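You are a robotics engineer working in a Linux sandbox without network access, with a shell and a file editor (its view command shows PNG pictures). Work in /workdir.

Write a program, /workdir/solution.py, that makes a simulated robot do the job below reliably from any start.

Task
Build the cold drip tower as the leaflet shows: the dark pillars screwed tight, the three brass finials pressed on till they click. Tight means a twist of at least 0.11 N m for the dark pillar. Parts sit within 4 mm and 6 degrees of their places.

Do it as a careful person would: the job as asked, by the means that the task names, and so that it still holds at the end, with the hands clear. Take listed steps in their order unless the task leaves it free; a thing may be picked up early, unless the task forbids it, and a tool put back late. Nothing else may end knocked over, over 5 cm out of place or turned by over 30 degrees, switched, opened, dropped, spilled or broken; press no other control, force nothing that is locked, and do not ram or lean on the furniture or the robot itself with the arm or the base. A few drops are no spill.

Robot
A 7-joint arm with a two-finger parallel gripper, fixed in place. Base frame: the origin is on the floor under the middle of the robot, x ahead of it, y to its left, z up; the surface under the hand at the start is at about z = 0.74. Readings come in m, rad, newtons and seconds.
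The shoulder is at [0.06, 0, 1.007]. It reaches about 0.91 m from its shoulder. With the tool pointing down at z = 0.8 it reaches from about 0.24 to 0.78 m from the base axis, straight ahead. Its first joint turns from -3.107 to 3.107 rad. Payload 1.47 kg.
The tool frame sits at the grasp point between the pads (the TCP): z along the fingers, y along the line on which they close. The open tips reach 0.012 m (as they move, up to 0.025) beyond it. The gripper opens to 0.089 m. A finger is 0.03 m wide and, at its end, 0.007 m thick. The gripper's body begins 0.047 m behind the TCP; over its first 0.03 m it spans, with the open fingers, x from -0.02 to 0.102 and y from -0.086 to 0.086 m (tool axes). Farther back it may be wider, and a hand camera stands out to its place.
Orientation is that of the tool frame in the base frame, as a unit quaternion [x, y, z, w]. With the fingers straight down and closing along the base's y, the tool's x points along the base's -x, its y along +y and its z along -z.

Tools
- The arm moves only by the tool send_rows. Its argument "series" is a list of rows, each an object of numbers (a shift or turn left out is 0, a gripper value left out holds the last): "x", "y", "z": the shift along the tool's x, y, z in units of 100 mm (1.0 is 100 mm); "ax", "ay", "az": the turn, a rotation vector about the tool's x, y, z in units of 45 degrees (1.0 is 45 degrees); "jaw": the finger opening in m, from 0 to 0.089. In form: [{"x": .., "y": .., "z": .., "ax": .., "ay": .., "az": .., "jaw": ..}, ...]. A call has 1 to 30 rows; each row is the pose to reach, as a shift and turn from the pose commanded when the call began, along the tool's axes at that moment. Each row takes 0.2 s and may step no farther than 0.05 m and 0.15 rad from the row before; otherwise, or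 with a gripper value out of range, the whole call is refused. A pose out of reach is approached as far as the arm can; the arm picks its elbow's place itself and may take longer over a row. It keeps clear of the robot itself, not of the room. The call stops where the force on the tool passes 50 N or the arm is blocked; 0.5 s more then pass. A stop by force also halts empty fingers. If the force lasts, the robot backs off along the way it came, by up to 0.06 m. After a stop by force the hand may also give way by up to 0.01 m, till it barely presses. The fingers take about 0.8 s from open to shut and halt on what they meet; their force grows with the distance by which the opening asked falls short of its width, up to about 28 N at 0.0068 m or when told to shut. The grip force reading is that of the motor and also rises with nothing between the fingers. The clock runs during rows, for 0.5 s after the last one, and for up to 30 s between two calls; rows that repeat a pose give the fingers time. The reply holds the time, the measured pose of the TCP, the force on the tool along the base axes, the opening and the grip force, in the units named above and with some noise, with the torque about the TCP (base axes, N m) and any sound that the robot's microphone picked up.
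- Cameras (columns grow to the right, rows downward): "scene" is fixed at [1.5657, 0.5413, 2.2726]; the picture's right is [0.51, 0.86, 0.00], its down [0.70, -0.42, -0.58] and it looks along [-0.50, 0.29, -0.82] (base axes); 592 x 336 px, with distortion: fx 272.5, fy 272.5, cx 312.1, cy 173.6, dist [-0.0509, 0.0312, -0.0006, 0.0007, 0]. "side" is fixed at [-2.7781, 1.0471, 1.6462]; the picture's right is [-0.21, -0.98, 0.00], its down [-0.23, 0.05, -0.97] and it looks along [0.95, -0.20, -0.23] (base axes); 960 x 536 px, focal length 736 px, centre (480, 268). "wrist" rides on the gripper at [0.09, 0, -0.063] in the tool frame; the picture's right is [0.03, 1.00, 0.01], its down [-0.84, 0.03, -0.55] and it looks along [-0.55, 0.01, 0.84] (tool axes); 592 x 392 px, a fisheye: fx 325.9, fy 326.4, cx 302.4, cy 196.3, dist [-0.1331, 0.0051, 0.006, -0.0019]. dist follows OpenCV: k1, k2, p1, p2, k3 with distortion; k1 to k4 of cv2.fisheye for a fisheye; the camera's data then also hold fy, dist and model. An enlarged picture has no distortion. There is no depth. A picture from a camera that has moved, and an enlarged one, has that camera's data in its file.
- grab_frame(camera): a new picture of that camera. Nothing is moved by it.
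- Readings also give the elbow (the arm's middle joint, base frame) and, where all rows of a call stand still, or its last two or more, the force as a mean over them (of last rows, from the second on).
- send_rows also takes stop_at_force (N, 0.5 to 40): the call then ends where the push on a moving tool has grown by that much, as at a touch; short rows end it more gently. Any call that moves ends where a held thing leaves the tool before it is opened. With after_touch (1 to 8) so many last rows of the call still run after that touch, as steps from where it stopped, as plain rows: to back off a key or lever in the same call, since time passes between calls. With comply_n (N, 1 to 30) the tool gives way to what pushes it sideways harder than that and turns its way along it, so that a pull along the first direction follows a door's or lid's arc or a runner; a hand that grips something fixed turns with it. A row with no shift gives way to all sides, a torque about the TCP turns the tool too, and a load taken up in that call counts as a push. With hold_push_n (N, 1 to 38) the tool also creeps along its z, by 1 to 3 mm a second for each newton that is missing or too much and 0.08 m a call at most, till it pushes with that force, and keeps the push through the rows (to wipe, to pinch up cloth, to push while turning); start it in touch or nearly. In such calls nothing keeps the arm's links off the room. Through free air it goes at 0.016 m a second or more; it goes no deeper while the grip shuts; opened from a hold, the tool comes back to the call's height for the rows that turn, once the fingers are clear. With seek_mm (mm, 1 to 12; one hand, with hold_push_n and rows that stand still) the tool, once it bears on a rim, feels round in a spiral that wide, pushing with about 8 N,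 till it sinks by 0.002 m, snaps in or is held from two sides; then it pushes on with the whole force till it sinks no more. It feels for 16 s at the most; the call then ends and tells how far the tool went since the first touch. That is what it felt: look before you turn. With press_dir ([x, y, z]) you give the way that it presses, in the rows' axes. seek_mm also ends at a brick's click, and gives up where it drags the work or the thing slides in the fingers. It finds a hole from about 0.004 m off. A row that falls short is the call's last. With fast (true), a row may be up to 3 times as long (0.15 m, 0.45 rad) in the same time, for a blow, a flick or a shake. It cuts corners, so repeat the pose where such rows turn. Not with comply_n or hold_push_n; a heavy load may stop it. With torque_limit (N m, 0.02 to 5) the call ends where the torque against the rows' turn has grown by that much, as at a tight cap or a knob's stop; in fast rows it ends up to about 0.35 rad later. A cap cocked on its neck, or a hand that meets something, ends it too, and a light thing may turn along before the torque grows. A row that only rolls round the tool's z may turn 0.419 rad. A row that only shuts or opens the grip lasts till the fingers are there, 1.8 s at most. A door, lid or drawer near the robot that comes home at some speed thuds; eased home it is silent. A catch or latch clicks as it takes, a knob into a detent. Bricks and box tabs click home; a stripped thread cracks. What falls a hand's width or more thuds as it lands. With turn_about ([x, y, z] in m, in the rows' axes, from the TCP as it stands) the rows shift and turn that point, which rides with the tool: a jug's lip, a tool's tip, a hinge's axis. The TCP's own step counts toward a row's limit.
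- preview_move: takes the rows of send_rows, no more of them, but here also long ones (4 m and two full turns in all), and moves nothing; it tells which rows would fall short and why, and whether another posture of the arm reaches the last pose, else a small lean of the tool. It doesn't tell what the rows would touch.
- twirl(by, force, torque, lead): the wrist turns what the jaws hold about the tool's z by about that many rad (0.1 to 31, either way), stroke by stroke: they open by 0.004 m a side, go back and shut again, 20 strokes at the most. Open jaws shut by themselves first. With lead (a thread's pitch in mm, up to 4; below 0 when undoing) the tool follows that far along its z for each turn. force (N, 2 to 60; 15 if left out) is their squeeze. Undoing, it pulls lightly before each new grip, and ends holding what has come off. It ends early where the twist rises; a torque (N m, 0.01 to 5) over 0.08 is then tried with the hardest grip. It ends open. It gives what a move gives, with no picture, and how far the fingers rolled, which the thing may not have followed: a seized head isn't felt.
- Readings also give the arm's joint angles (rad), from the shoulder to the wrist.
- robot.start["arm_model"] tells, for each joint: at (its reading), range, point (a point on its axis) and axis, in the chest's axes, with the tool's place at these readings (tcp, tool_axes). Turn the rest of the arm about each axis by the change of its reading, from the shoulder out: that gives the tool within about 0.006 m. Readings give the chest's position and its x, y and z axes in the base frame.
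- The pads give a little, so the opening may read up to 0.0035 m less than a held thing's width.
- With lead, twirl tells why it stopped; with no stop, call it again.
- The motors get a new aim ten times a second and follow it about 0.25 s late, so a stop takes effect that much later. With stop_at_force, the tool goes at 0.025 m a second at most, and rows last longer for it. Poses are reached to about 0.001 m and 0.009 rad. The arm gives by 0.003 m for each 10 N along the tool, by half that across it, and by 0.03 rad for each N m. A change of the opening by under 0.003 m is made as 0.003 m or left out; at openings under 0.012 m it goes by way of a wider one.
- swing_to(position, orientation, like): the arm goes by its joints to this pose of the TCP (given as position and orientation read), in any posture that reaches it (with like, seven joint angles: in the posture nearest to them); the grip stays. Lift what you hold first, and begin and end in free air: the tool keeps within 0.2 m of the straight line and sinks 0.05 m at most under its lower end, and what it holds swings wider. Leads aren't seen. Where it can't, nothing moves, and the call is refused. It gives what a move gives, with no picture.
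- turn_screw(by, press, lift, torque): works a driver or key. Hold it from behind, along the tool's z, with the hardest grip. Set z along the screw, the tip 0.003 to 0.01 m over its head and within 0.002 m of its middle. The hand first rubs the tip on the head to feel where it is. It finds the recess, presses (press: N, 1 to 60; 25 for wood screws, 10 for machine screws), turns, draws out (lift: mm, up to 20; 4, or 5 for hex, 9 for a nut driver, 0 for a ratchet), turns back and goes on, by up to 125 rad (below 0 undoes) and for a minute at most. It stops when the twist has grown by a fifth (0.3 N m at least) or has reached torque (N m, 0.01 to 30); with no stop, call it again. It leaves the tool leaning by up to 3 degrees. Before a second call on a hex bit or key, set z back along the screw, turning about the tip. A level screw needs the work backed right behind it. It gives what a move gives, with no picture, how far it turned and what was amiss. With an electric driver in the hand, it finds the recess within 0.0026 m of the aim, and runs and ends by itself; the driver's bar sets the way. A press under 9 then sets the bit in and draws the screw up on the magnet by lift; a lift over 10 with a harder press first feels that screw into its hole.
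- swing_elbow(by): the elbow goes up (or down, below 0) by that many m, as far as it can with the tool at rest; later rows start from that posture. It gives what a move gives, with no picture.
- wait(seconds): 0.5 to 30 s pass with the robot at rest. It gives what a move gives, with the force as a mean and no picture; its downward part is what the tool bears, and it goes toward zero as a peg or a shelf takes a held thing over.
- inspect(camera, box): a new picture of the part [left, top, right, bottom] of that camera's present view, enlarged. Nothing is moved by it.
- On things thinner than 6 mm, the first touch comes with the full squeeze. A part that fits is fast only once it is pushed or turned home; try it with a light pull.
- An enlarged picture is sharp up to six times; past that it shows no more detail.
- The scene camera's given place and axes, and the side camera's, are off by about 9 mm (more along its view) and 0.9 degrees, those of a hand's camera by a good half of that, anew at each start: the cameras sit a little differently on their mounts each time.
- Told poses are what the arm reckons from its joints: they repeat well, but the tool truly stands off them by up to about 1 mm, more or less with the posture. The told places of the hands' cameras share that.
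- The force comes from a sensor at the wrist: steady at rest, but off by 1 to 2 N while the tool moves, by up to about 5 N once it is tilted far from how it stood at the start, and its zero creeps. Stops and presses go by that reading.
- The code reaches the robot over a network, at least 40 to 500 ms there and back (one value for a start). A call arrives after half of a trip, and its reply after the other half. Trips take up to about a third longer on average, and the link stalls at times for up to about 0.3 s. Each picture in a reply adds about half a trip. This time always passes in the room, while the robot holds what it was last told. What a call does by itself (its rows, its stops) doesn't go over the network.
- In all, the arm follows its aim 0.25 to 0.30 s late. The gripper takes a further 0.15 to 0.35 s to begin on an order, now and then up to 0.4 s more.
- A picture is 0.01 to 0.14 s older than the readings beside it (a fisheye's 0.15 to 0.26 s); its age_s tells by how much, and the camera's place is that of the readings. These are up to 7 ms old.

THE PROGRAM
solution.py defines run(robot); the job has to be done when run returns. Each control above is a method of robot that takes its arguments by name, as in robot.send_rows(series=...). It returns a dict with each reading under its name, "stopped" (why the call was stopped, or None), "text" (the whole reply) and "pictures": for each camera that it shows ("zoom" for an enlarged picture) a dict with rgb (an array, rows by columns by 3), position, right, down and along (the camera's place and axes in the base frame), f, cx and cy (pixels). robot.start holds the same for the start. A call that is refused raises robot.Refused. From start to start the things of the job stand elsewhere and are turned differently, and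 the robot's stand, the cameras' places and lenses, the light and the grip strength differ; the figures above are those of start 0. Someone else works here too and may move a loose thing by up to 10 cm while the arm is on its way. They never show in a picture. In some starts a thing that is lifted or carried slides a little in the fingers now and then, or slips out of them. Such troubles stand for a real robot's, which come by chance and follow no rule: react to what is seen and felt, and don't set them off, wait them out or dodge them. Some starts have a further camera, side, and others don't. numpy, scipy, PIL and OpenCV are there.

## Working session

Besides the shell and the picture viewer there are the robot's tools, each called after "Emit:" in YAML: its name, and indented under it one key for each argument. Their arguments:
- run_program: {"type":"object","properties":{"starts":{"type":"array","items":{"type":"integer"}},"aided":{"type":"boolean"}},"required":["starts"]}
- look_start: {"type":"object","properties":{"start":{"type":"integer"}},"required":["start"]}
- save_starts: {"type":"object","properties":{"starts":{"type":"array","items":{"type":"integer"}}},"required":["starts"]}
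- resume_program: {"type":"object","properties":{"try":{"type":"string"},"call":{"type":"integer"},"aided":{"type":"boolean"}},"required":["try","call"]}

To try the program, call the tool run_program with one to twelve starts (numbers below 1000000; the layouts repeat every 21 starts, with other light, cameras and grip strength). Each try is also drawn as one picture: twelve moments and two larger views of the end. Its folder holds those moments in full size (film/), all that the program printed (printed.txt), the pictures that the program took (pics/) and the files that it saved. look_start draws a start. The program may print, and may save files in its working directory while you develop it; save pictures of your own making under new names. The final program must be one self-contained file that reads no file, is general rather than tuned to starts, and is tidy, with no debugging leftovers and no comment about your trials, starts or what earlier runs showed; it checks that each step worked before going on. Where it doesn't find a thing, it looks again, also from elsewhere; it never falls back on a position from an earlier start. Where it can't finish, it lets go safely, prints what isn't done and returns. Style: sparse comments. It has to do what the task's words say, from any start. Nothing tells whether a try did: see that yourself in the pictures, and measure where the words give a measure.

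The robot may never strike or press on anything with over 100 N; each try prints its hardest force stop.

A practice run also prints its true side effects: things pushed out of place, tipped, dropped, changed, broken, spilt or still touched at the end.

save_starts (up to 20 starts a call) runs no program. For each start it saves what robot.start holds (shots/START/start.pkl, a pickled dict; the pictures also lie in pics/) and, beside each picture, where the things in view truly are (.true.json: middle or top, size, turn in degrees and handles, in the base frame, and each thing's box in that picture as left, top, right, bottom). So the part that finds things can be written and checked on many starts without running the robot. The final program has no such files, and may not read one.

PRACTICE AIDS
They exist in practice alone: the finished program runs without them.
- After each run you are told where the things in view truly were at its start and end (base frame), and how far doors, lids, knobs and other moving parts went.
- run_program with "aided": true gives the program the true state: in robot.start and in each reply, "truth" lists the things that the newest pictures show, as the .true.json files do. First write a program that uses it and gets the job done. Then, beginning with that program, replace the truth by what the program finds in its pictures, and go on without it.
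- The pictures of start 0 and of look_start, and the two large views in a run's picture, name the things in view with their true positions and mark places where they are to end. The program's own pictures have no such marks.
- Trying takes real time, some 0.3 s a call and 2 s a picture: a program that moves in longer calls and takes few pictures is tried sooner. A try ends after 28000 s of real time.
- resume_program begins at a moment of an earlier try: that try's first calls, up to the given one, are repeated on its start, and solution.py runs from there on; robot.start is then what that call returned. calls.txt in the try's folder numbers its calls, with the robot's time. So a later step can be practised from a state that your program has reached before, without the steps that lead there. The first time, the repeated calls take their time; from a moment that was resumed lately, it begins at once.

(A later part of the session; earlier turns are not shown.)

```bash
cd /workdir && cat src/60_build.py
```

```text
# ---------------------------------------------------------------- building

SPINS = np.arange(36) * np.pi / 18
LEANS = (0, 0.15, -0.15, 0.3, -0.3, 0.45, -0.45, 0.6, 0.8, 1.0, 1.25)
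TIGHT = 0.15                   # the twist, in N m, to which a pillar is screwed
DRIFT = 0.5 * MM               # how far the hand strays outwards as it sinks
STROKE = (0, 0.01, 0.03, 0.05)  # the stages of a stroke that slides a part over the table


@dataclass(eq=False)
class Seat:
    """Where a part belongs: in line with these parts of the tower, with its foot at this height of the first."""
    kind: Kind
    on: list
    height: float
    hole: int = None

    def target(self):
        first = self.on[0]
        if self.hole is not None:
            return Part(self.kind, first.size, first.pillar_places(self.height)[self.hole])
        studs = np.array([part.top for part in self.on])
        middle = studs.mean(0)
        spin = np.angle(np.exp(3j * bearing(studs - middle)).sum()) / 3
        return Part(self.kind, first.size, at_height(middle, first.at(self.height)[2]), turn(spin * UP))

    def holds(self, part):
        off = part.middle - self.target().middle
        return norm(off[:2]) < 3.5 * MM and abs(off[2]) < (3 + self.kind.proud) * MM and part.tilt < 0.08


def pose_for(part, held, spin=0.0):
    """The pose of the tool that has the held part where this one is."""
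    axes = part.axes @ turn(spin * UP) @ held.axes.T
    return part.foot - axes @ held.foot, axes


def level_spins(part, held):
    """The spins about the part's axis at which the fingers close on a level line."""
    if not part.lying or abs(held.axis[1]) > 0.9:
        return SPINS
    return bearing(np.cross(part.axis, UP) @ part.axes) - bearing(held.axes[1]) + np.array([0, np.pi])


def grips(part):
    """Ways to hold the part as it lies, the best first: their costs, the part in the tool frame, and its width."""
    shelf, found = part.kind is SHELF, []
    tilts = (part.tilt, -part.tilt) if part.lying and not shelf else (np.pi * round(part.tilt / np.pi),)
    points = np.array([(x, 0, -depth) for x in np.arange(-12.5, 13, 2.5) * (not shelf) for depth in range(4, 15)]) * MM
    corners = np.array([-EX, EX]) * 15 * MM - points[:, None]
    for (rank, (width, height, floor)), lean, tilt in itertools.product(enumerate(part.kind.holds), LEANS, tilts):
        width, pitch = width * part.size, wrap(lean + tilt)
        axes = tool_axes(0.0, pitch).T
        past_floor = (floor - height) * part.size - (corners @ axes[:, 2]).min(1)
        past_bottom = part.bottom + 1.5 * MM - part.at(height)[2] - (corners @ tool_axes(0.0, lean)[2]).min(1)
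        excess = np.maximum(np.maximum(past_floor, past_bottom), 0)
        flaws = (0.03 * points[:, 2] + 0.04 * np.abs(points[:, 0]) + 0.3 * excess) / MM
        cost = 0.8 * rank + 3 * abs(lean) + 0.3 * (lean < 0) + 2 * max(-pitch - 0.45, 0) + 0.3 * flaws.min()
        for side in (-1, 1) if shelf else (0,):
            point = points[flaws.argmin()] + [0, side * (part.radius - width / 2), fingertip(width)]
            found.append((cost, part.placed(point - height * part.size * axes[:, 2], axes), width))
    if part.kind is FINIAL and part.lying:
        length = FINIAL.height * part.size
        found.append((4, part.pointed((fingertip(length) - part.radius + 3 * MM) * UP, EY), length))
    return sorted(found, key=lambda grip: grip[0])


class Builder:
    def __init__(self, robot):
        self.robot, self.room = robot, Room()
        self.hand = Hand(robot, self.room)
        self.eye = Eye(self.hand)
        self.origin = None         # the held part as it lay
        self.missing = None        # a part that is no longer where it was
        self.goal = self.hand.aim  # the pose that the hand last made for
        self.failed = []           # the goals at which the present step went wrong
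        self.rolled = 0.0          # how far the present pillar is screwed in
        self.slid = np.zeros(3)    # the latest stroke of the present step

    def best_pose(self, part, held, width, spins, origin=None, rise=0.07):
        """The cost and pose of the tool that suit best to hold the part in its place, or None."""
        hand, others, options = self.hand, self.room.cylinders(without=origin or part), []
        opened = hand_balls(width + 0.011 * (width > 0))
        balls, poses = np.vstack([opened, hand_balls(width)]), [pose_for(part, held, spin) for spin in spins]
        leans = np.array([angle_between(pose[1][:, 2], -UP) for pose in poses])
        for pose, lean in zip(poses, leans - leans.min()):
            if clearance(carried(balls, pose), others) > -MM:
                room = np.array([clearance(carried(balls, shifted(pose, lift * UP)), others[1:]) for lift in (0, 0.015)])
                doubt = sum(np.exp(-norm(place - pose[0]) / 0.02) * (axes[:, 1] @ pose[1][:, 1]) ** 8 for place, axes in self.failed)
                options.append((0.15 * hand.arm.attitude(pose)[0] ** 2 + np.exp(-room / (6 * MM)).sum() + 3 * lean + doubt, pose))
        for cost, pose in sorted(options, key=lambda option: option[0]):
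            passing = np.vstack([carried(opened, shifted(pose, lift * UP)) for lift in np.arange(0, 0.15, 0.01)])
            hindered = clearance(passing, others) < -MM or part.kind is not SHELF and clearance(passing, part.cylinders()) < -2 * MM
            joints = None if hindered else hand.posture(pose, others)
            approaches = hand.approaches(shifted(pose, rise * UP), joints, np.vstack([balls, held.balls()]), others)
            if joints is not None and next(approaches, None) is not None:
                return cost + abs(joints[2]), pose
        return None

    def seat_pose(self, target, held, width, origin=None):
        spins = THIRDS if target.kind is SHELF else level_spins(target, held)
        return self.best_pose(target, held, width, spins, origin)

    def plan_grip(self, part, target=None):
        """The best pose of the tool and width to take the part such that it can be brought to the target, or None."""
        least, best = np.inf, None
        for cost, held, width in grips(part):
            spins = SPINS if part.kind is SHELF else level_spins(part, held)
            blind = target and self.eye.lens.origin @ held.axis < 0 and len(self.failed) < 4
            taking = cost < least and not blind and self.best_pose(part, held, width, spins)
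            putting = taking and (self.seat_pose(target, part.seen_from(taking[1]), width, part) if target else taking)
            if putting and cost + taking[0] + putting[0] < least:
                least, best = cost + taking[0] + putting[0], (taking[1], width)
        return best

    def hover(self, pose, least, opening=None):
        """Goes to the lowest free pose at least so far above this one, or else as high as the arm reaches."""
        self.goal, seed = pose, self.hand.posture(pose, self.room.cylinders())
        for rise in np.r_[least + np.arange(0, 0.3, 0.01), np.arange(least, 0, -0.01)]:
            if self.hand.fits(shifted(pose, rise * UP), opening, seed):
                return self.hand.travel(shifted(pose, rise * UP), opening, seed)
        raise Trouble("there is no room for the hand")

    def look_down_on(self, part, pose):
        """Tries to bring the open hand over the part, turned as in this pose."""
        with contextlib.suppress(Trouble):
            self.hover(pose, part.top[2] - pose[0][2] + (0.13 if part.kind is SHELF else 0.07), OPEN)
            return True
        return False

    def locate(self, part, target):
        """Goes over a loose part for this target and sees just where it lies."""
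        doubted = self.failed and norm(self.failed[-1][0] - part.middle) < 0.06
        for _ in range(4):
            plan = not doubted and (self.plan_grip(part, target) or self.plan_grip(part))
            confirmed = plan and self.look_down_on(part, plan[0]) and self.eye.confirm(part)
            seen = confirmed or self.eye.examine(part)
            if not seen:
                self.disown(part)
                raise Trouble(f"there is no {part.kind.name} where one seemed to be")
            moved = norm(seen.foot - part.foot)
            part.update(seen)
            if moved < 6 * MM or not confirmed:
                break

    def disown(self, part):
        self.room.loose.remove(part)
        self.eye.rejected.append(part)
        self.missing = part

    def grasp(self, part, pose, width):
        """Closes the fingers on the part; gives the way back out."""
        hand, balls = self.hand, part.balls()
        above = part.axis if part.tilt < 0.3 or part.kind is SHELF else UP
        rise = ((balls[:, :3] - pose[0]) @ above + balls[:, 3]).max() + fingertip(width) + 7 * MM
        roomy = clearance(carried(hand_balls(width + 0.016), pose), self.room.cylinders(without=part)[1:]) > 2 * MM
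        self.hover(pose, np.clip(hand.aim[0][2] - pose[0][2], rise, rise + 0.12), width + (0.016 if roomy else 0.009))
        hand.settle(shifted(pose, rise * above))
        if hand.feel(-rise * above) and (hand.pose[0] - pose[0]) @ above > 2.5 * MM:
            raise Trouble(f"a finger met something on the way to the {part.kind.name}")
        hand.grip(0)
        if not -5 * MM < hand.opening - width < 2 * MM:
            hand.grip(max(width, hand.opening) + 0.016)
            raise Trouble(f"the fingers did not close on the {part.kind.name}")
        hand.clamp = hand.opening
        return above

    def pick(self, part, target, aside=False):
        """Lifts the part; where that grip will not bring it to the target, it is laid down elsewhere."""
        hand, direct = self.hand, not aside and self.plan_grip(part, target)
        plan = direct or self.plan_grip(part)
        if not plan:
            (self.draw_out if aside else self.make_room)(part)
            raise Trouble(f"the {part.kind.name} cannot be gripped where it is")
        above = self.grasp(part, *plan)
        hand.held, self.origin = part.seen_from(plan[0]), part
        self.room.loose.remove(part)
        if hand.feel(0.03 * above, 8, 5 * MM):
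            hand.line(plan[0])
            self.room.loose.append(part)
            self.release()
            self.disown(part)
            raise Trouble(f"what looked like the {part.kind.name} does not come up")
        if not direct:
            self.lay_down(self.better_place(target) or part)
            raise Trouble(f"the {part.kind.name} had to be laid anew")

    def rate(self, part, places):
        """For each of these places of the part, how much room it has there and how well the hand gets at it."""
        room, spots = self.room, np.array([place.middle for place in places])
        taken = np.vstack([room.cylinders(without=part)[1:]] + [home.cylinders() for home in room.homes if home.kind.rest])
        free = np.array([clearance(place.balls(), taken) for place in places])
        forearms = spots + np.linspace(0, 0.5, 26)[:, None, None] * (self.hand.arm.shoulder - spots)
        passing = norm((forearms - room.plate.foot)[..., :2]).min(0, initial=0.25)
        return free, 8 * np.minimum(free, 0.05) + 3 * passing - 2 * np.abs(self.hand.arm.reach(spots) - 0.48)

    def free_places(self, part, axis_at):
        """The part on free spots amid the kit, along the axis given for each; the best first."""
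        spots = np.array([at_height((a.middle + b.middle) / 2, self.room.table) for a, b in itertools.combinations(self.room.homes, 2)])
        places = [part.resting(spot, axis_at(spot)) for spot in spots]
        free, merits = self.rate(part, places)
        return [places[index] for index in np.argsort(norm(spots - part.middle) - merits) if free[index] > 0.012]

    def overshadowed(self, part):
        """Whether the finished tower would keep the arm from the part, or nearly so."""
        room, base = self.room, self.room.tower[0]
        with room.supposing([Part(TOWER, base.size, base.foot)]):
            pose, _ = self.plan_grip(part) or (None, None)
            return not pose or angle_between(pose[1][:, 2], -UP) + abs(self.hand.posture(pose, room.cylinders())[2]) >= 0.7

    def neighbours(self, part):
        """The parts that lie on the bare table next to this one, the nearest first."""
        others = [other for other in self.room.loose if other is not part and not other.kind.rest]
        others.sort(key=lambda other: norm(other.middle - part.middle))
        return [other for other in others if norm(other.middle - part.middle) < 0.18]

    def blocks(self, blocker, part):
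        """Whether it is this one alone that keeps the hand from the part."""
        others = [other for other in self.room.loose if other is not blocker]
        with self.room.supposing(others + [blocker]):
            if self.plan_grip(part):
                return False
        with self.room.supposing(others):
            return bool(self.plan_grip(part))

    def make_room(self, part):
        """Sets a neighbour aside that keeps the hand from the part, or else draws the part into the open."""
        for other in self.neighbours(part):
            if len(self.failed) < 7 and self.blocks(other, part) and self.plan_grip(other):
                self.locate(other, None)
                return self.pick(other, None, aside=True)
        self.draw_out(part)

    def slides(self, part):
        """The ways, to a free spot or about the tower, along which the part can slide, each with its merit."""
        others, body, ways = self.room.cylinders(without=part)[1:], part.balls(), spokes(24)
        onward = [unit(at_height(place.middle - part.middle, 0)) for place in self.free_places(part, lambda _: part.axis)]
        ends = [part.placed(part.foot + STROKE[-1] * way) for way in ways]
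        for way, end, merit in zip(ways, ends, self.rate(part, ends)[1]):
            now, *later = (clearance(body + np.r_[length * way, 0], others) for length in STROKE)
            by_tower = norm((end.middle - self.room.plate.foot)[:2]) < 0.18 + part.radius
            if min(later) > min(now, 0) - 3 * MM and (by_tower or any(way @ other > 0.98 for other in onward)):
                yield way, merit + 2 * way @ self.slid

    def plan_stroke(self, part):
        """How the shut fingers draw the part into the open, from behind it or on it: pose, shift and depth of press."""
        hand, others, body, fingers = self.hand, self.room.cylinders(without=part), part.balls(), hand_balls(0)
        options = [(merit + 0.25 * share - 0.15 * abs(lean), share, lean, way) for way, merit in self.slides(part)
                   for share in (1, 0.6, 0.3, 0) for lean in (0, 0.3, -0.3, 0.6, 0.9)]
        for _, share, lean, way in sorted(options, key=lambda option: -option[0]):
            point = part.middle - share * (((part.middle - body[:, :3]) @ way + body[:, 3]).max() + 0.018) * way
            under = body[norm((body[:, :3] - point)[:, :2]) < body[:, 3] + 8 * MM]
            point[2] = (under[:, 2] + under[:, 3]).max(initial=max(part.bottom, self.room.table)) + 0.015 * abs(lean) + 2 * MM
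            tools = sorted((tool_axes(spin, lean) for spin in SPINS[::2]), key=lambda axes: -abs(axes[:, 1] @ way))
            for pose in ((point - fingertip(0) * axes[:, 2], axes) for axes in tools):
                stroke = [shifted(pose, length * way) for length in STROKE]
                clear = all(clearance(carried(fingers, step), others) > 0 for step in stroke)
                joints = hand.posture(pose, others) if clear else None
                if joints is not None and all(next(hand.approaches(step, joints, fingers, others), None) is not None for step in stroke):
                    return pose, STROKE[-1] * way, 1.5 * MM * bool(len(under))
        return None

    def draw_out(self, part):
        if stroke := self.plan_stroke(part):
            hand, (pose, self.slid, depth) = self.hand, stroke
            self.hover(pose, 0.02, 0)
            hand.feel(pose[0] - hand.aim[0] - 5 * MM * UP, 2, 2 * MM)
            hand.line(shifted(hand.aim, -depth * UP))
            hand.feel(self.slid, 10)
            part.foot = part.foot + 0.6 * at_height(hand.pose[0] - pose[0], 0)
            hand.clamp = 0.0
            hand.line(shifted(hand.aim, 0.02 * UP), 0.01)

    def better_place(self, target):
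        """The held part as it can be laid on a free spot for another grip that brings it to the target, or None."""
        hand, part = self.hand, self.origin
        axes = [UP] * (part.kind not in (DARK, PALE, CUP))
        axes += list(np.sin(part.kind.on_side) * spokes(8) + np.cos(part.kind.on_side) * UP) * (part.kind is not SHELF)
        for laid in (place for axis in axes for place in self.free_places(part, lambda _: axis)[:4]):
            if (self.seat_pose(laid, hand.held, hand.clamp) and not self.overshadowed(laid) and self.plan_grip(laid, target)
                    and not any(self.blocks(laid, other) for other in self.neighbours(laid))):
                return laid
        return None

    def lay_down(self, part):
        """Lays the held part down in this place, or else on a free spot just as it hangs in the fingers."""
        hand = self.hand
        hanging = self.free_places(part, lambda spot: tool_axes(hand.arm.azimuth(spot)) @ hand.held.axis)
        part = next((place for place in [part] + hanging if self.seat_pose(place, hand.held, hand.clamp)), part)
        self.bring(part)
        self.lower(part)
        self.room.loose.insert(0, part.placed(part.foot, hand.load[0].axes))
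        self.release(part.kind)

    def bring(self, target):
        """Carries the held part over its place and sees how it sits in the fingers by now."""
        plan = self.seat_pose(target, self.hand.held, self.hand.clamp)
        if not plan:
            raise Trouble(f"the place of the {target.kind.name} is out of reach")
        self.hover(plan[1], target.entry + 0.04)
        self.eye.measure_held()

    def aligned(self, target):
        """The pose next to the present one that has the held part at the target."""
        now = self.hand.load[0]
        spin = bearing(turn_onto(now.axis, target.axis) @ now.axes[:, 0] @ target.axes)
        return pose_for(target, self.hand.held, spin - wrap(spin, THIRDS[1]) * (target.kind is SHELF))

    def lower(self, target):
        """Lowers the held part until it is felt to sit; where it lands on a rim, it is tried a little aside."""
        hand, entry, seated = self.hand, target.entry, target.kind.proud * target.size + 2 * MM
        drift = DRIFT * heading(hand.arm.azimuth(target.foot))
        for offset in np.vstack([np.zeros(3), 1.2 * MM * spokes(4), 2.4 * MM * spokes(7), 3.7 * MM * spokes(10)]):
            pose = self.aligned(target)
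            hand.settle(shifted(pose, offset - drift + (entry + 4 * MM) * UP), hand.held.foot)
            start = hand.aim
            for force in (4, 8, 14, 20):
                touched = hand.feel((pose[0][2] - hand.pose[0][2] - (5 + 0.4 * force) * MM) * UP, force, 2 * MM)
                short = hand.pose[0][2] - pose[0][2]
                if touched and (short < seated or force > 4 and short < min(seated + 3 * MM, entry - 3 * MM)):
                    return
                if short > entry - 2 * MM:
                    break
            self.eye.measure_held()
            if touched and abs(hand.load[0].foot[2] - target.foot[2]) < seated:
                return
            hand.line(shifted(start, 0.01 * UP), 8 * MM)
            if not touched:
                break
        raise Trouble(f"the {target.kind.name} does not go into its place")

    def release(self, kind=None):
        """Lets go and rises; a shelf can cling to the finger in its hole, so that is first pushed on through."""
        hand, above = self.hand, shifted(self.hand.aim, 0.02 * UP)
        hand.held = None
        hand.grip(max(hand.opening, hand.clamp + 0.012))
        if kind is SHELF:
            hand.feel(-8 * MM * UP, 4, 2 * MM)
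        hand.line(above, 0.01)

    def put(self, seat):
        """Sets the held part into its seat and adds it to the tower; the fingers stay round it."""
        hand, eye, support = self.hand, self.eye, seat.on[0]
        if not seat.holds(hand.load[0]):
            self.bring(seat.target())
            if seat.kind is not SHELF and not eye.track() and not self.failed:
                raise Trouble("the tower is not where it was")
            if support.kind in (TUBE, GLOBE) and (seen := eye.measure(support)) and norm(seen.foot - support.foot) < 3 * MM:
                support.update(seen)
        hand.sounds, self.rolled = "", 0.0
        if not seat.holds(hand.load[0]):
            self.lower(seat.target())
        self.add(hand.load[0], seat)
        hand.held = None

    def add(self, part, seat):
        foot = at_height(part.foot, seat.target().foot[2])
        self.room.tower.append(part.placed(foot, turn_onto(part.axis, UP) @ part.axes))

    def secure(self, seat):
        """Fastens the newest part of the tower as its kind needs, lets go, and checks it."""
        part = self.room.tower[-1]
        if part.kind is DARK:
            self.screw(part)
        self.release(part.kind)
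        if not (self.press(part) if part.kind is FINIAL else self.seen_seated(part, seat)):
            self.room.loose.insert(0, self.room.tower.pop())
            raise Trouble(f"the {part.kind.name} is not in its place")

    def seen_seated(self, part, seat):
        eye = self.eye
        self.look_down_on(part, self.hand.aim)
        for roll in (None, 1.2, -1.2, 0):
            if roll is None or any(eye.go(eye.viewpoint(part.top, 0.22, roll, lean)) for lean in (0, 0.3, 0.6, 0.9, 1.2)):
                if (seen := eye.measure(part)) and seat.holds(seen):
                    part.update(seen)
                    return True
        return False

    def screw(self, pillar):
        """Screws a dark pillar in, held from straight above; one that binds early is backed out again."""
        hand, (_, held, width) = self.hand, grips(pillar)[0]
        if norm(pillar.seen_from(hand.pose).foot - held.foot) > 0.015 or angle_between(hand.pose[1][:, 2], -UP) > 0.025:
            self.release()
            plan = self.best_pose(pillar, held, width, SPINS)
            if not plan:
                raise Trouble("a dark pillar cannot be reached from above")
            self.grasp(pillar.placed(pillar.at(4)), shifted(plan[1], 4 * pillar.size * UP), width)
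        for _ in range(3):
            hand.note(self.robot.twirl(by=22, force=15, torque=TIGHT, lead=1.25))
            self.rolled += abs(hand.reading["fingers rolled"])
            if "torque" in str(hand.reading["stopped"]):
                if self.rolled > 8:
                    return
                hand.note(self.robot.twirl(by=-self.rolled - 1, force=25, lead=-1.25))
                self.rolled = 0.0
        self.room.loose.insert(0, self.room.tower.pop())
        raise Trouble("a dark pillar does not come tight")

    def press(self, finial):
        """Presses a finial home with the side of the shut fingers until it is heard to snap."""
        hand, axes = self.hand, tool_axes(0.0, np.pi / 2).T
        under = finial.placed(np.array([-15, 0, 12]) * MM - FINIAL.height * finial.size * axes[:, 2], axes)
        plan = self.best_pose(finial, under, 0, SPINS, rise=0.02)
        if not plan:
            raise Trouble("a finial cannot be reached to press it")
        self.hover(plan[1], 0.025, 0)
        hand.grip(0)
        hand.settle(shifted(plan[1], 8 * MM * UP))
        touched = hand.feel(-16 * MM * UP, step=2 * MM)
        for force in (12, 20, 28, 38, 38):
            if touched and not hand.snapped:
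                hand.follow([hand.aim] * 6, hold_push_n=force, press_dir=(-UP @ hand.aim[1]).tolist())
        hand.line(shifted(hand.aim, 0.04 * UP), 8 * MM)
        hand.aim = hand.pose
        if touched and not hand.snapped:
            raise Trouble("a finial does not click")
        return touched

    def check_studs(self, seat):
        """Measures the pillars that are to carry a shelf, looking in between two of them."""
        eye, target = self.eye, seat.target()
        roll = wrap(bearing(target.axes[:, 0]) + np.pi - self.hand.arm.azimuth(target.foot), THIRDS[1])
        if any(eye.go(eye.viewpoint(target.foot, 0.23, roll, lean)) for lean in (0, 0.2, 0.4)):
            for pillar in seat.on:
                seen = eye.measure(pillar, tilt=0.015 if pillar.kind is PALE else 0.002)
                if seen and seen.score > 0.7:
                    pillar.update(seen)

    def still_holding(self):
        hand = self.hand
        if hand.held:
            hand.clamp = 0
            hand.grip(0)
            hand.clamp = hand.opening
            if hand.opening < 4 * MM:
                self.missing, hand.held = hand.load[0], None
        return bool(hand.held)

    def recover(self, seat):
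        """After a trouble: looks at the tower and for what is missing; a held part is laid down now and then."""
        if self.still_holding():
            self.eye.measure_held()
            if seat.holds(self.hand.load[0]):
                return
            if self.origin.kind is not seat.kind or len(self.failed) % 3 == 0:
                self.lay_down(self.better_place(seat.target()) or self.origin)
        else:
            self.release()
        self.eye.check_tower()
        if self.missing:
            self.eye.seek(self.missing)
            self.missing = None

    def clear_the_way(self, urgent):
        """Moves a part aside that would come to be out of reach behind the tower."""
        for part in self.room.loose:
            if part.kind in (FINIAL, GLOBE, COVER) and self.overshadowed(part) and (urgent or self.plan_grip(part)):
                target = Part(part.kind, part.size, self.room.tower[0].at(290))
                self.locate(part, target)
                self.pick(part, target, aside=True)

    def fetch(self, seat):
        """Takes a part for the seat into the fingers, unless it is found sitting there."""
        if seat.kind in (DARK, PALE) and seat.hole == 0 and len(self.failed) < 5:
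            self.clear_the_way(urgent=seat.kind is PALE)
        if seat.kind is SHELF:
            self.check_studs(seat)
        if self.failed:
            self.room.loose = sorted(self.room.loose, key=lambda part: part.kind is seat.kind and not self.plan_grip(part))
        part = self.eye.find(seat.kind)
        self.locate(part, seat.target())
        if seat.holds(part):
            self.room.loose.remove(part)
            self.add(part, seat)
        else:
            self.pick(part, seat.target())

    def install(self, seat):
        step, self.failed, self.slid, self.hand.sounds = len(self.room.tower), [], np.zeros(3), ""
        while True:
            try:
                if self.failed:
                    self.recover(seat)
                if len(self.room.tower) == step and not self.hand.held:
                    self.fetch(seat)
                if self.hand.held:
                    self.put(seat)
                return self.secure(seat)
            except (Trouble, self.robot.Refused) as trouble:
                self.failed.append(self.goal)
                if len(self.failed) > 13:
                    del self.room.tower[step:]
                    raise Stuck(trouble) from trouble

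    def seats(self):
        """The steps of the leaflet that are still to do."""
        def placed(kind):
            return [part for part in self.room.tower if part.kind is kind]

        base, lower, upper = placed(BASE), placed(SHELF)[:1], placed(SHELF)[1:]
        steps = [(DARK, base, 18, hole) for hole in range(3)]
        steps += [(CARAFE, base, 28), (SHELF, placed(DARK), 118), (TUBE, lower, -2), (BASKET, placed(TUBE) + base, 25)]
        steps += [(PALE, lower, 10, hole) for hole in range(3)] + [(SHELF, placed(PALE), 130)]
        steps += [(FINIAL, upper, 10, hole) for hole in range(3)]
        steps += [(CUP, upper, -24), (GLOBE, placed(CUP) + base, 37), (COVER, placed(GLOBE) + base, 95)]
        return [Seat(*step) for step in steps[len(self.room.tower[1:]):]]

    def build(self):
        for _ in range(3):
            with contextlib.suppress(Trouble):
                self.eye.survey()
                break
        else:
            raise Stuck("the base is not seen well enough")
        while seats := self.seats():
            self.install(seats[0])

    def stand_clear(self):
        """Sets down whatever is still held and takes the hand away."""
        hand, regardless = self.hand, contextlib.suppress(Trouble, self.robot.Refused)
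        with regardless:
            if self.still_holding():
                self.lay_down(self.origin)
        with regardless:
            if self.still_holding():
                hand.feel((self.room.table - hand.pose[0][2]) * UP)
                self.release()
        with regardless:
            azimuth = hand.arm.azimuth(hand.pose[0]) + 0.5
            self.hover((hand.arm.place(azimuth, 0.45, self.room.table), tool_axes(azimuth)), 0.45, OPEN)


def run(robot):
    builder = Builder(robot)
    try:
        builder.build()
        print("The tower is built.")
    except Stuck as reason:
        print(f"Stopped: {reason}. Not done: {', '.join(seat.kind.name for seat in builder.seats())}.")
    builder.stand_clear()
```

```bash
cd /workdir && cat src/40_hand.py src/10_geometry.py
```

```text
# ---------------------------------------------------------------- moving

MARGIN = 15 * MM
SLIDE = 25 * MM                # room under a carried part, should it slide in the fingers
CRUISE = 0.11                  # the height over the table that longer ways keep to
VIAS = [(0.6, 0.35), (0.3, 0.35), (0.48, 0.48), (0.38, 0.56)]   # reaches and heights by which a way may lead
DETOURS = [(aside, -lift, 0, 0, 0, 0, 0) for aside in (-0.4, 0, 0.4) for lift in (0.1, 0.4)]   # turns of the shoulder


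class Room:
    """All that the hand has to keep clear of."""

    def __init__(self):
        self.table = 0.74
        self.fixtures = []
        self.racks = []            # low posts where wood was seen beside a part
        self.homes = []            # the parts as they were first seen
        self.loose = []
        self.tower = []

    @property
    def plate(self):
        """The topmost of the base and the shelves in the tower."""
        return [part for part in self.tower if part.kind.holes][-1]

    def move_tower(self, plate):
        before = self.plate.foot, self.plate.axes
        for part in self.tower:
            part.update(part.seen_from(before).carried((plate.foot, plate.axes)))

    @contextlib.contextmanager
    def supposing(self, loose):
        """For plans that are made as if these were the loose parts."""
        real, self.loose = self.loose, loose
        yield
        self.loose = real

    def cylinders(self, without=None):
        parts = [part.cylinders() for part in self.loose + self.tower if part is not without]
        return np.vstack([post(np.zeros(3), self.table, 2)] + MAST + self.fixtures + self.racks + parts)


class Hand:
    def __init__(self, robot, room):
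        self.robot, self.room, self.arm = robot, room, Arm(robot.start)
        self.held = None           # the part in the fingers, in the tool frame
        self.clamp = 0.0           # the opening at which they closed on it
        self.trail = []            # the postures of the latest way
        self.sounds = ""
        self.note(robot.start)

    def note(self, reading):
        self.reading = reading
        self.pose = np.array(reading["position"]), Rotation.from_quat(reading["orientation"]).as_matrix()
        self.aim = self.pose
        self.opening = reading["grip_width"]
        self.joints = np.array(reading["joint angles"])
        self.halted = bool(reading.get("stopped")) or "out of reach" in reading["text"]
        self.sounds += " ".join(line for line in reading["text"].splitlines() if line.startswith("heard"))
        if self.held and self.opening < self.clamp - 5 * MM:
            raise Trouble(f"the {self.held.kind.name} slipped from the fingers")

    @property
    def load(self):
        return [self.held.carried(self.pose)] if self.held else []

    @property
    def snapped(self):
        return "snap" in self.sounds or "click" in self.sounds

    def rows(self, poses):
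        (origin, axes), spin, rows = self.aim, np.zeros(3), []
        for place, tool in poses:
            short = turn_of(axes.T @ tool)
            spin = min((short, short - 2 * np.pi * unit(short + 1e-12)), key=lambda option: norm(option - spin))
            step = np.r_[(place - origin) @ axes / 0.1, spin / (np.pi / 4)]
            rows.append(dict(zip(("x", "y", "z", "ax", "ay", "az"), step.tolist())))
        return rows

    def follow(self, poses, jaw=None, **options):
        """Goes through the poses, a row each; tells whether it got to the end."""
        for first in range(0, len(poses), 30):
            batch = poses[first:first + 30]
            rows = self.rows(batch)
            if jaw is not None:
                rows[0]["jaw"] = float(np.clip(jaw, 0, OPEN))
            self.note(self.robot.send_rows(series=rows, **options))
            if self.halted or "hold_push_n" in options:
                return False
            self.aim = batch[-1]
        return True

    def line(self, goal, step=0.03, **options):
        return self.follow(between(self.aim, goal, step) + [goal], **options)

    def feel(self, shift, force=4, step=4 * MM):
        """Shifts gently; tells whether it touched something on the way."""
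        start, way = self.aim, unit(shift)
        touched = not self.line(shifted(start, shift), step, stop_at_force=force)
        if touched:
            self.aim = shifted(start, (self.pose[0] - start[0]) @ way * way)
        return touched

    def settle(self, goal, point=np.zeros(3)):
        """Goes to the goal and trims the pose until this point of the tool frame is in place."""
        if not self.line(goal, 5 * MM, stop_at_force=5):
            raise Trouble("the hand met something in its way")
        for gain in (0.8, 0.6, 0.5):
            error = goal[0] + goal[1] @ point - self.pose[0] - self.pose[1] @ point
            skew = turn_of(goal[1] @ self.pose[1].T)
            if norm(error[:2]) < 0.5 * MM and abs(error[2]) < 1.2 * MM and norm(skew) < 0.008:
                break
            axes = turn(gain * skew * (norm(skew) > 0.005)) @ self.aim[1]
            self.line((self.aim[0] + gain * error + (self.aim[1] - axes) @ point, axes))

    def grip(self, opening):
        self.follow([self.aim] * 2, jaw=opening)

    def spread(self, opening):
        """Brings empty fingers to about this opening; tells whether nothing stopped that."""
        return bool(self.held) or abs(self.opening - opening) < 3 * MM or self.follow([self.aim] * 2, jaw=opening)

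    def rest(self):
        """Lets the arm come to a standstill, since pictures are older than the readings."""
        self.follow([self.aim])

    def balls(self, opening=None):
        """The hand and what it holds, with the fingers at this opening or else as they are."""
        balls = hand_balls(self.opening if opening is None else opening)
        return np.vstack([balls, self.held.balls()]) if self.held else balls

    def posture(self, pose, cylinders, seed=None, elbows=(0, 0.6, -0.6, 1.1, -1.1)):
        """Joints for the pose that keep the arm clear, with the elbow turned aside where it has to be; or None."""
        for elbow in elbows if seed is None else (0,):
            joints = self.arm.solve(pose, seed, elbow)
            easy = joints is not None and self.arm.comfortable(joints)
            if easy and clearance(self.arm.balls(joints), cylinders) > MARGIN:
                return joints
            if not easy and not elbow:
                break
        return None

    def trace(self, poses):
        """The joints with which the arm would end after these rows; None if it would not stay clear."""
        joints, cylinders = self.joints, self.room.cylinders()
        for pose in poses:
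            if (joints := self.posture(pose, cylinders, joints)) is None:
                break
        return joints

    def fits(self, pose, opening=None, seed=None):
        cylinders = self.room.cylinders()
        return clearance(carried(self.balls(opening), pose), cylinders) > MARGIN and self.posture(pose, cylinders, seed) is not None

    def approaches(self, pose, joints, balls, cylinders):
        """Postures in free air from which the hand comes straight down to this pose."""
        tightest = min(clearance(carried(balls, pose), cylinders) - MM, 3 * MM)
        for rise in np.arange(0, 0.4, 0.02):
            raised = shifted(pose, rise * UP)
            gap = clearance(carried(balls, raised), cylinders)
            joints = self.posture(raised, cylinders, joints)
            if joints is None or gap < tightest:
                return
            if gap > MARGIN:
                yield joints

    def free(self, postures, balls, cylinders, caution=0.0):
        """Whether a motion through these postures is clear, the more so where it is fast."""
        return all(clearance(np.vstack([carried(balls, self.arm.pose(joints)), self.arm.balls(joints)]), cylinders)
                   > 0.9 * MARGIN + caution * min(k, len(postures) - 1 - k, 5) / 5 for k, joints in enumerate(postures))

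    def route(self, goal, seed, opening, roundabout, caution, slide, floor):
        """Postures of the shortest clear way of this form: straight up, by the joints above the floor, straight down."""
        arm, cylinders, balls, vias = self.arm, self.room.cylinders(), self.balls(min(opening, self.opening)), []
        ends = list(self.approaches(goal, seed, self.balls(opening), cylinders))[::2]
        starts = [arm.solve(shifted(self.aim, rise * UP), self.joints) for rise in np.arange(0, 0.64, 0.045) ** 2] + [self.joints]
        for pose, (reach, height) in itertools.product((self.aim, goal), VIAS):
            azimuth = arm.azimuth(pose[0])
            for axes in pose[1], tool_axes(azimuth + np.clip(arm.attitude(pose)[0], -2.5, 2.5)):
                vias.append(self.posture((arm.place(azimuth, reach, self.room.table + height), axes), cylinders, elbows=[0]))
        if roundabout:
            detours = (joints + detour for joints in [self.joints] + ends[-1:] for detour in DETOURS)
            vias += self.trail + list(filter(arm.comfortable, detours))
        cylinders[0, 6] += floor
        cylinders[:, 2] += slide
        starts, ends, vias = ([joints for joints in postures if joints is not None and self.free([joints], balls, cylinders)]
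                              for postures in (starts, ends, vias))
        starts = [joints for joints in starts if self.free([joints], self.balls(), cylinders)]
        nodes, reached = ends + vias + starts, set()
        places = [arm.pose(joints)[0] for joints in nodes]
        queue = [(norm(places[k] - self.aim[0]), [k]) for k in range(len(ends + vias), len(nodes))]
        while queue:
            cost, way = heapq.heappop(queue)
            here = way[-1]
            swing = arm.swing(nodes[way[-2]], nodes[here], 0.02) if len(way) > 1 and here not in reached else []
            if here in reached or not self.free(swing, balls, cylinders, caution):
                continue
            if here < len(ends):
                return [nodes[k] for k in way]
            reached.add(here)
            for k in range(len(ends + vias)):
                length = norm(places[k] - places[here]) + 0.1 * np.abs(nodes[k] - nodes[here]).max() + 0.05
                heapq.heappush(queue, (cost + length + (k < len(ends)) * norm(places[k] - goal[0]), way + [k]))
        return None

    def lowest(self, place, axes, balls, cylinders):
        """The lowest pose over this place at which the hand can carry a part."""
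        pose = at_height(place, self.room.table + 0.7), axes
        while (gap := clearance(carried(balls, pose), cylinders)) > MARGIN:
            pose = shifted(pose, -max(gap - MARGIN, 5 * MM) * UP)
        return shifted(pose, (SLIDE + MARGIN - gap) * UP)

    def low_way(self, goal, roll, step=0.02):
        """The cost and poses of a way that keeps the held part close over the table, where a fall does least harm."""
        arm, cylinders, balls, (origin, axes) = self.arm, self.room.cylinders(), self.balls(), self.aim
        chord = at_height(goal[0] - origin, 0)
        count, aside = int(norm(chord) / step) + 1, step * unit(np.cross(chord, UP))
        cells = list(itertools.product(range(-3, count + 1), range(-2, 8)))
        places = origin + cells @ np.array([chord / count, aside * np.sign(aside @ (origin - arm.shoulder))])
        angles = arm.azimuth(places) - arm.azimuth(origin) + roll * np.clip(1.3 * np.array(cells)[:, 0] / count, 0, 1)
        poses = [self.lowest(place, turn(angle * UP) @ axes, balls, cylinders) for place, angle in zip(places, angles)]
        rises = np.array([9 if self.posture(pose, cylinders, elbows=[0]) is None else max(pose[0][2] - origin[2], -0.02) for pose in poses])
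        lengths = cdist(places, places)
        risks = (lengths + np.abs(rises - rises[:, None])) * (np.maximum(rises, rises[:, None]) + 0.05)
        costs, onward = dijkstra(risks * (lengths < 1.5 * step), indices=cells.index((count, 0)), return_predecessors=True)
        way = [cells.index((0, 0))]
        while onward[way[-1]] >= 0:
            way.append(onward[way[-1]])
        rises = ndimage.grey_closing(ndimage.maximum_filter1d(rises[way], 3), 5)
        rises = rises[:np.flatnonzero(rises < rises[len(way) // 3:].min() + 0.03)[-1] + 1]
        poses = [(places[k] + rise * UP, poses[k][1]) for k, rise in zip(way, rises)]
        return (costs[way[0]], poses) if self.trace(poses) is not None else (np.inf, [])

    def swing(self, end):
        """Goes by the joints, in stretches short enough to stay near the straight line."""
        stages = np.linspace(self.joints, end, int(np.abs(end - self.joints)[:6].max()) + 2)
        for before, joints in zip(stages, stages[1:]):
            position, axes = self.arm.pose(joints)
            try:
                self.note(self.robot.swing_to(position=position.tolist(), like=joints.tolist(),
                                              orientation=Rotation.from_matrix(axes).as_quat().tolist()))
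            except self.robot.Refused:
                self.follow([self.arm.pose(posture) for posture in self.arm.swing(before, joints, 0.025)])
            if self.halted:
                return False
            self.aim = position, axes
        return True

    def travel(self, goal, opening=None, seed=None):
        """Goes to the goal through free air, gently with a part; the fingers narrow early and widen late."""
        arm, step, distance = self.arm, 0.025 if self.held else 0.04, norm((goal[0] - self.aim[0])[:2])
        opening = self.opening if opening is None or self.held else opening
        if self.held and distance > 0.15:
            rolls = arm.attitude(goal)[0] - arm.attitude(self.aim)[0], 0
            low = min((self.low_way(goal, roll) for roll in rolls), key=lambda way: way[0])[1]
            if low and self.follow([pose for leg in zip([self.aim] + low, low + low[-1:]) for pose in between(*leg, 0.03)]):
                distance = 0
        slides, floors = (SLIDE, 0) if self.held else (0,), (CRUISE, 0) if distance > 0.05 else (0,)
        terms = itertools.product((False, True), (0.025, 0), slides, floors)
        way = next(filter(None, (self.route(goal, seed, opening, *term) for term in terms)), None)
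        if not way:
            raise Trouble("there is no clear way for the hand")
        self.trail = way
        up, down = between(self.aim, arm.pose(way[0]), step), between(arm.pose(way[-1]), goal, step)
        legs = [[arm.pose(joints) for joints in arm.swing(start, end, step)] for start, end in zip(way, way[1:])]
        rows = [pose for leg in [up, *legs, down] for pose in leg + leg[-1:]]
        if self.held and (joints := self.trace(rows)) is not None and abs(joints[2] - way[-1][2]) < 0.6:
            arrived = self.follow(rows)
        else:
            arrived = ((self.is_at(up[-1]) or self.follow(up)) and self.spread(min(opening, self.opening))
                       and all(map(self.swing, way[1:])) and self.spread(opening)
                       and (self.is_at(goal) or self.follow(down + [goal])))
        if not arrived or not self.is_at(goal):
            self.aim = self.pose
            raise Trouble(f"the hand was held up: {self.reading['stopped'] or 'the arm falls short'}")

    def is_at(self, pose):
        return norm(self.pose[0] - pose[0]) < 5 * MM and norm(turn_of(pose[1].T @ self.pose[1])) < 0.03


"""Builds the cold drip tower, guided by the wrist camera and the force sensor."""
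import contextlib
import copy
import functools
import heapq
import itertools
from dataclasses import dataclass, field

import cv2
import numpy as np
from scipy import ndimage
from scipy.optimize import least_squares
from scipy.sparse.csgraph import dijkstra
from scipy.spatial.distance import cdist
from scipy.spatial.transform import Rotation

MM = 0.001
EX, EY, UP = np.eye(3)


class Trouble(Exception):
    """A step did not work out, but may on another try."""


class Stuck(Exception):
    """The job cannot be finished."""


# ---------------------------------------------------------------- geometry

def norm(v):
    return np.linalg.norm(v, axis=-1)


def unit(v):
    return v / norm(v)[..., None]


def wrap(angle, period=2 * np.pi):
    return (angle + period / 2) % period - period / 2


def heading(angle):
    return np.stack([np.cos(angle), np.sin(angle), np.zeros_like(angle)], -1)


def bearing(v):
    return np.arctan2(v[..., 1], v[..., 0])


def at_height(p, z):
    return np.array([p[0], p[1], z])


def turn(vector):
    return Rotation.from_rotvec(vector).as_matrix()


def turn_of(matrix):
    return Rotation.from_matrix(matrix).as_rotvec()


def angle_between(a, b):
    return np.arctan2(norm(np.cross(a, b)), a @ b)


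def turn_onto(a, b):
    axis = np.cross(a, b)
    return turn(axis / (norm(axis) + 1e-12) * angle_between(a, b))


def tool_axes(azimuth, lean=0.0):
    """Fingers down and leaning towards azimuth, the side on which the camera sits."""
    out = heading(azimuth)
    z = np.sin(lean) * out - np.cos(lean) * UP
    x = np.cos(lean) * out + np.sin(lean) * UP
    return np.stack([x, np.cross(z, x), z], 1)


def spokes(count, normal=UP):
    return heading(np.arange(count) * 2 * np.pi / count) @ turn_onto(UP, normal).T


def shifted(pose, shift):
    return pose[0] + shift, pose[1]


def between(start, goal, step):
    """Poses along the straight way, the goal last."""
    spin = turn_of(goal[1] @ start[1].T)
    count = int(max(norm(goal[0] - start[0]) / step, norm(spin) / 0.12)) + 1
    return [(start[0] + k * (goal[0] - start[0]), turn(k * spin) @ start[1]) for k in np.arange(1, count + 1) / count]


def carried(balls, pose):
    return np.c_[pose[0] + balls[:, :3] @ pose[1].T, balls[:, 3]]


def post(foot, height, radius):
    """An upright cylinder in the form (foot, axis, length, radius)."""
    return np.r_[foot, UP, height, radius]


def gaps(balls, cylinders):
    """For each ball (x, y, z, radius), its gap to the nearest of the cylinders."""
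    centres, feet, axes = balls[:, :3], cylinders[:, :3], cylinders[:, 3:6]
    along = centres @ axes.T - (feet * axes).sum(1)
    beside = np.sqrt(np.maximum(cdist(centres, feet, "sqeuclidean") - along ** 2, 0)) - cylinders[:, 7]
    beyond = np.maximum(-along, along - cylinders[:, 6])
    distances = np.hypot(np.maximum(beside, 0), np.maximum(beyond, 0)) + np.minimum(np.maximum(beside, beyond), 0)
    return distances.min(1) - balls[:, 3]


def clearance(balls, cylinders):
    return gaps(np.atleast_2d(balls), cylinders).min()


def disc(radius, step):
    ticks = np.arange(-int(radius / step), int(radius / step) + 1) * step
    points = np.stack(np.meshgrid(ticks, ticks, [0.0]), -1).reshape(-1, 3)
    return points[norm(points) <= radius]
```

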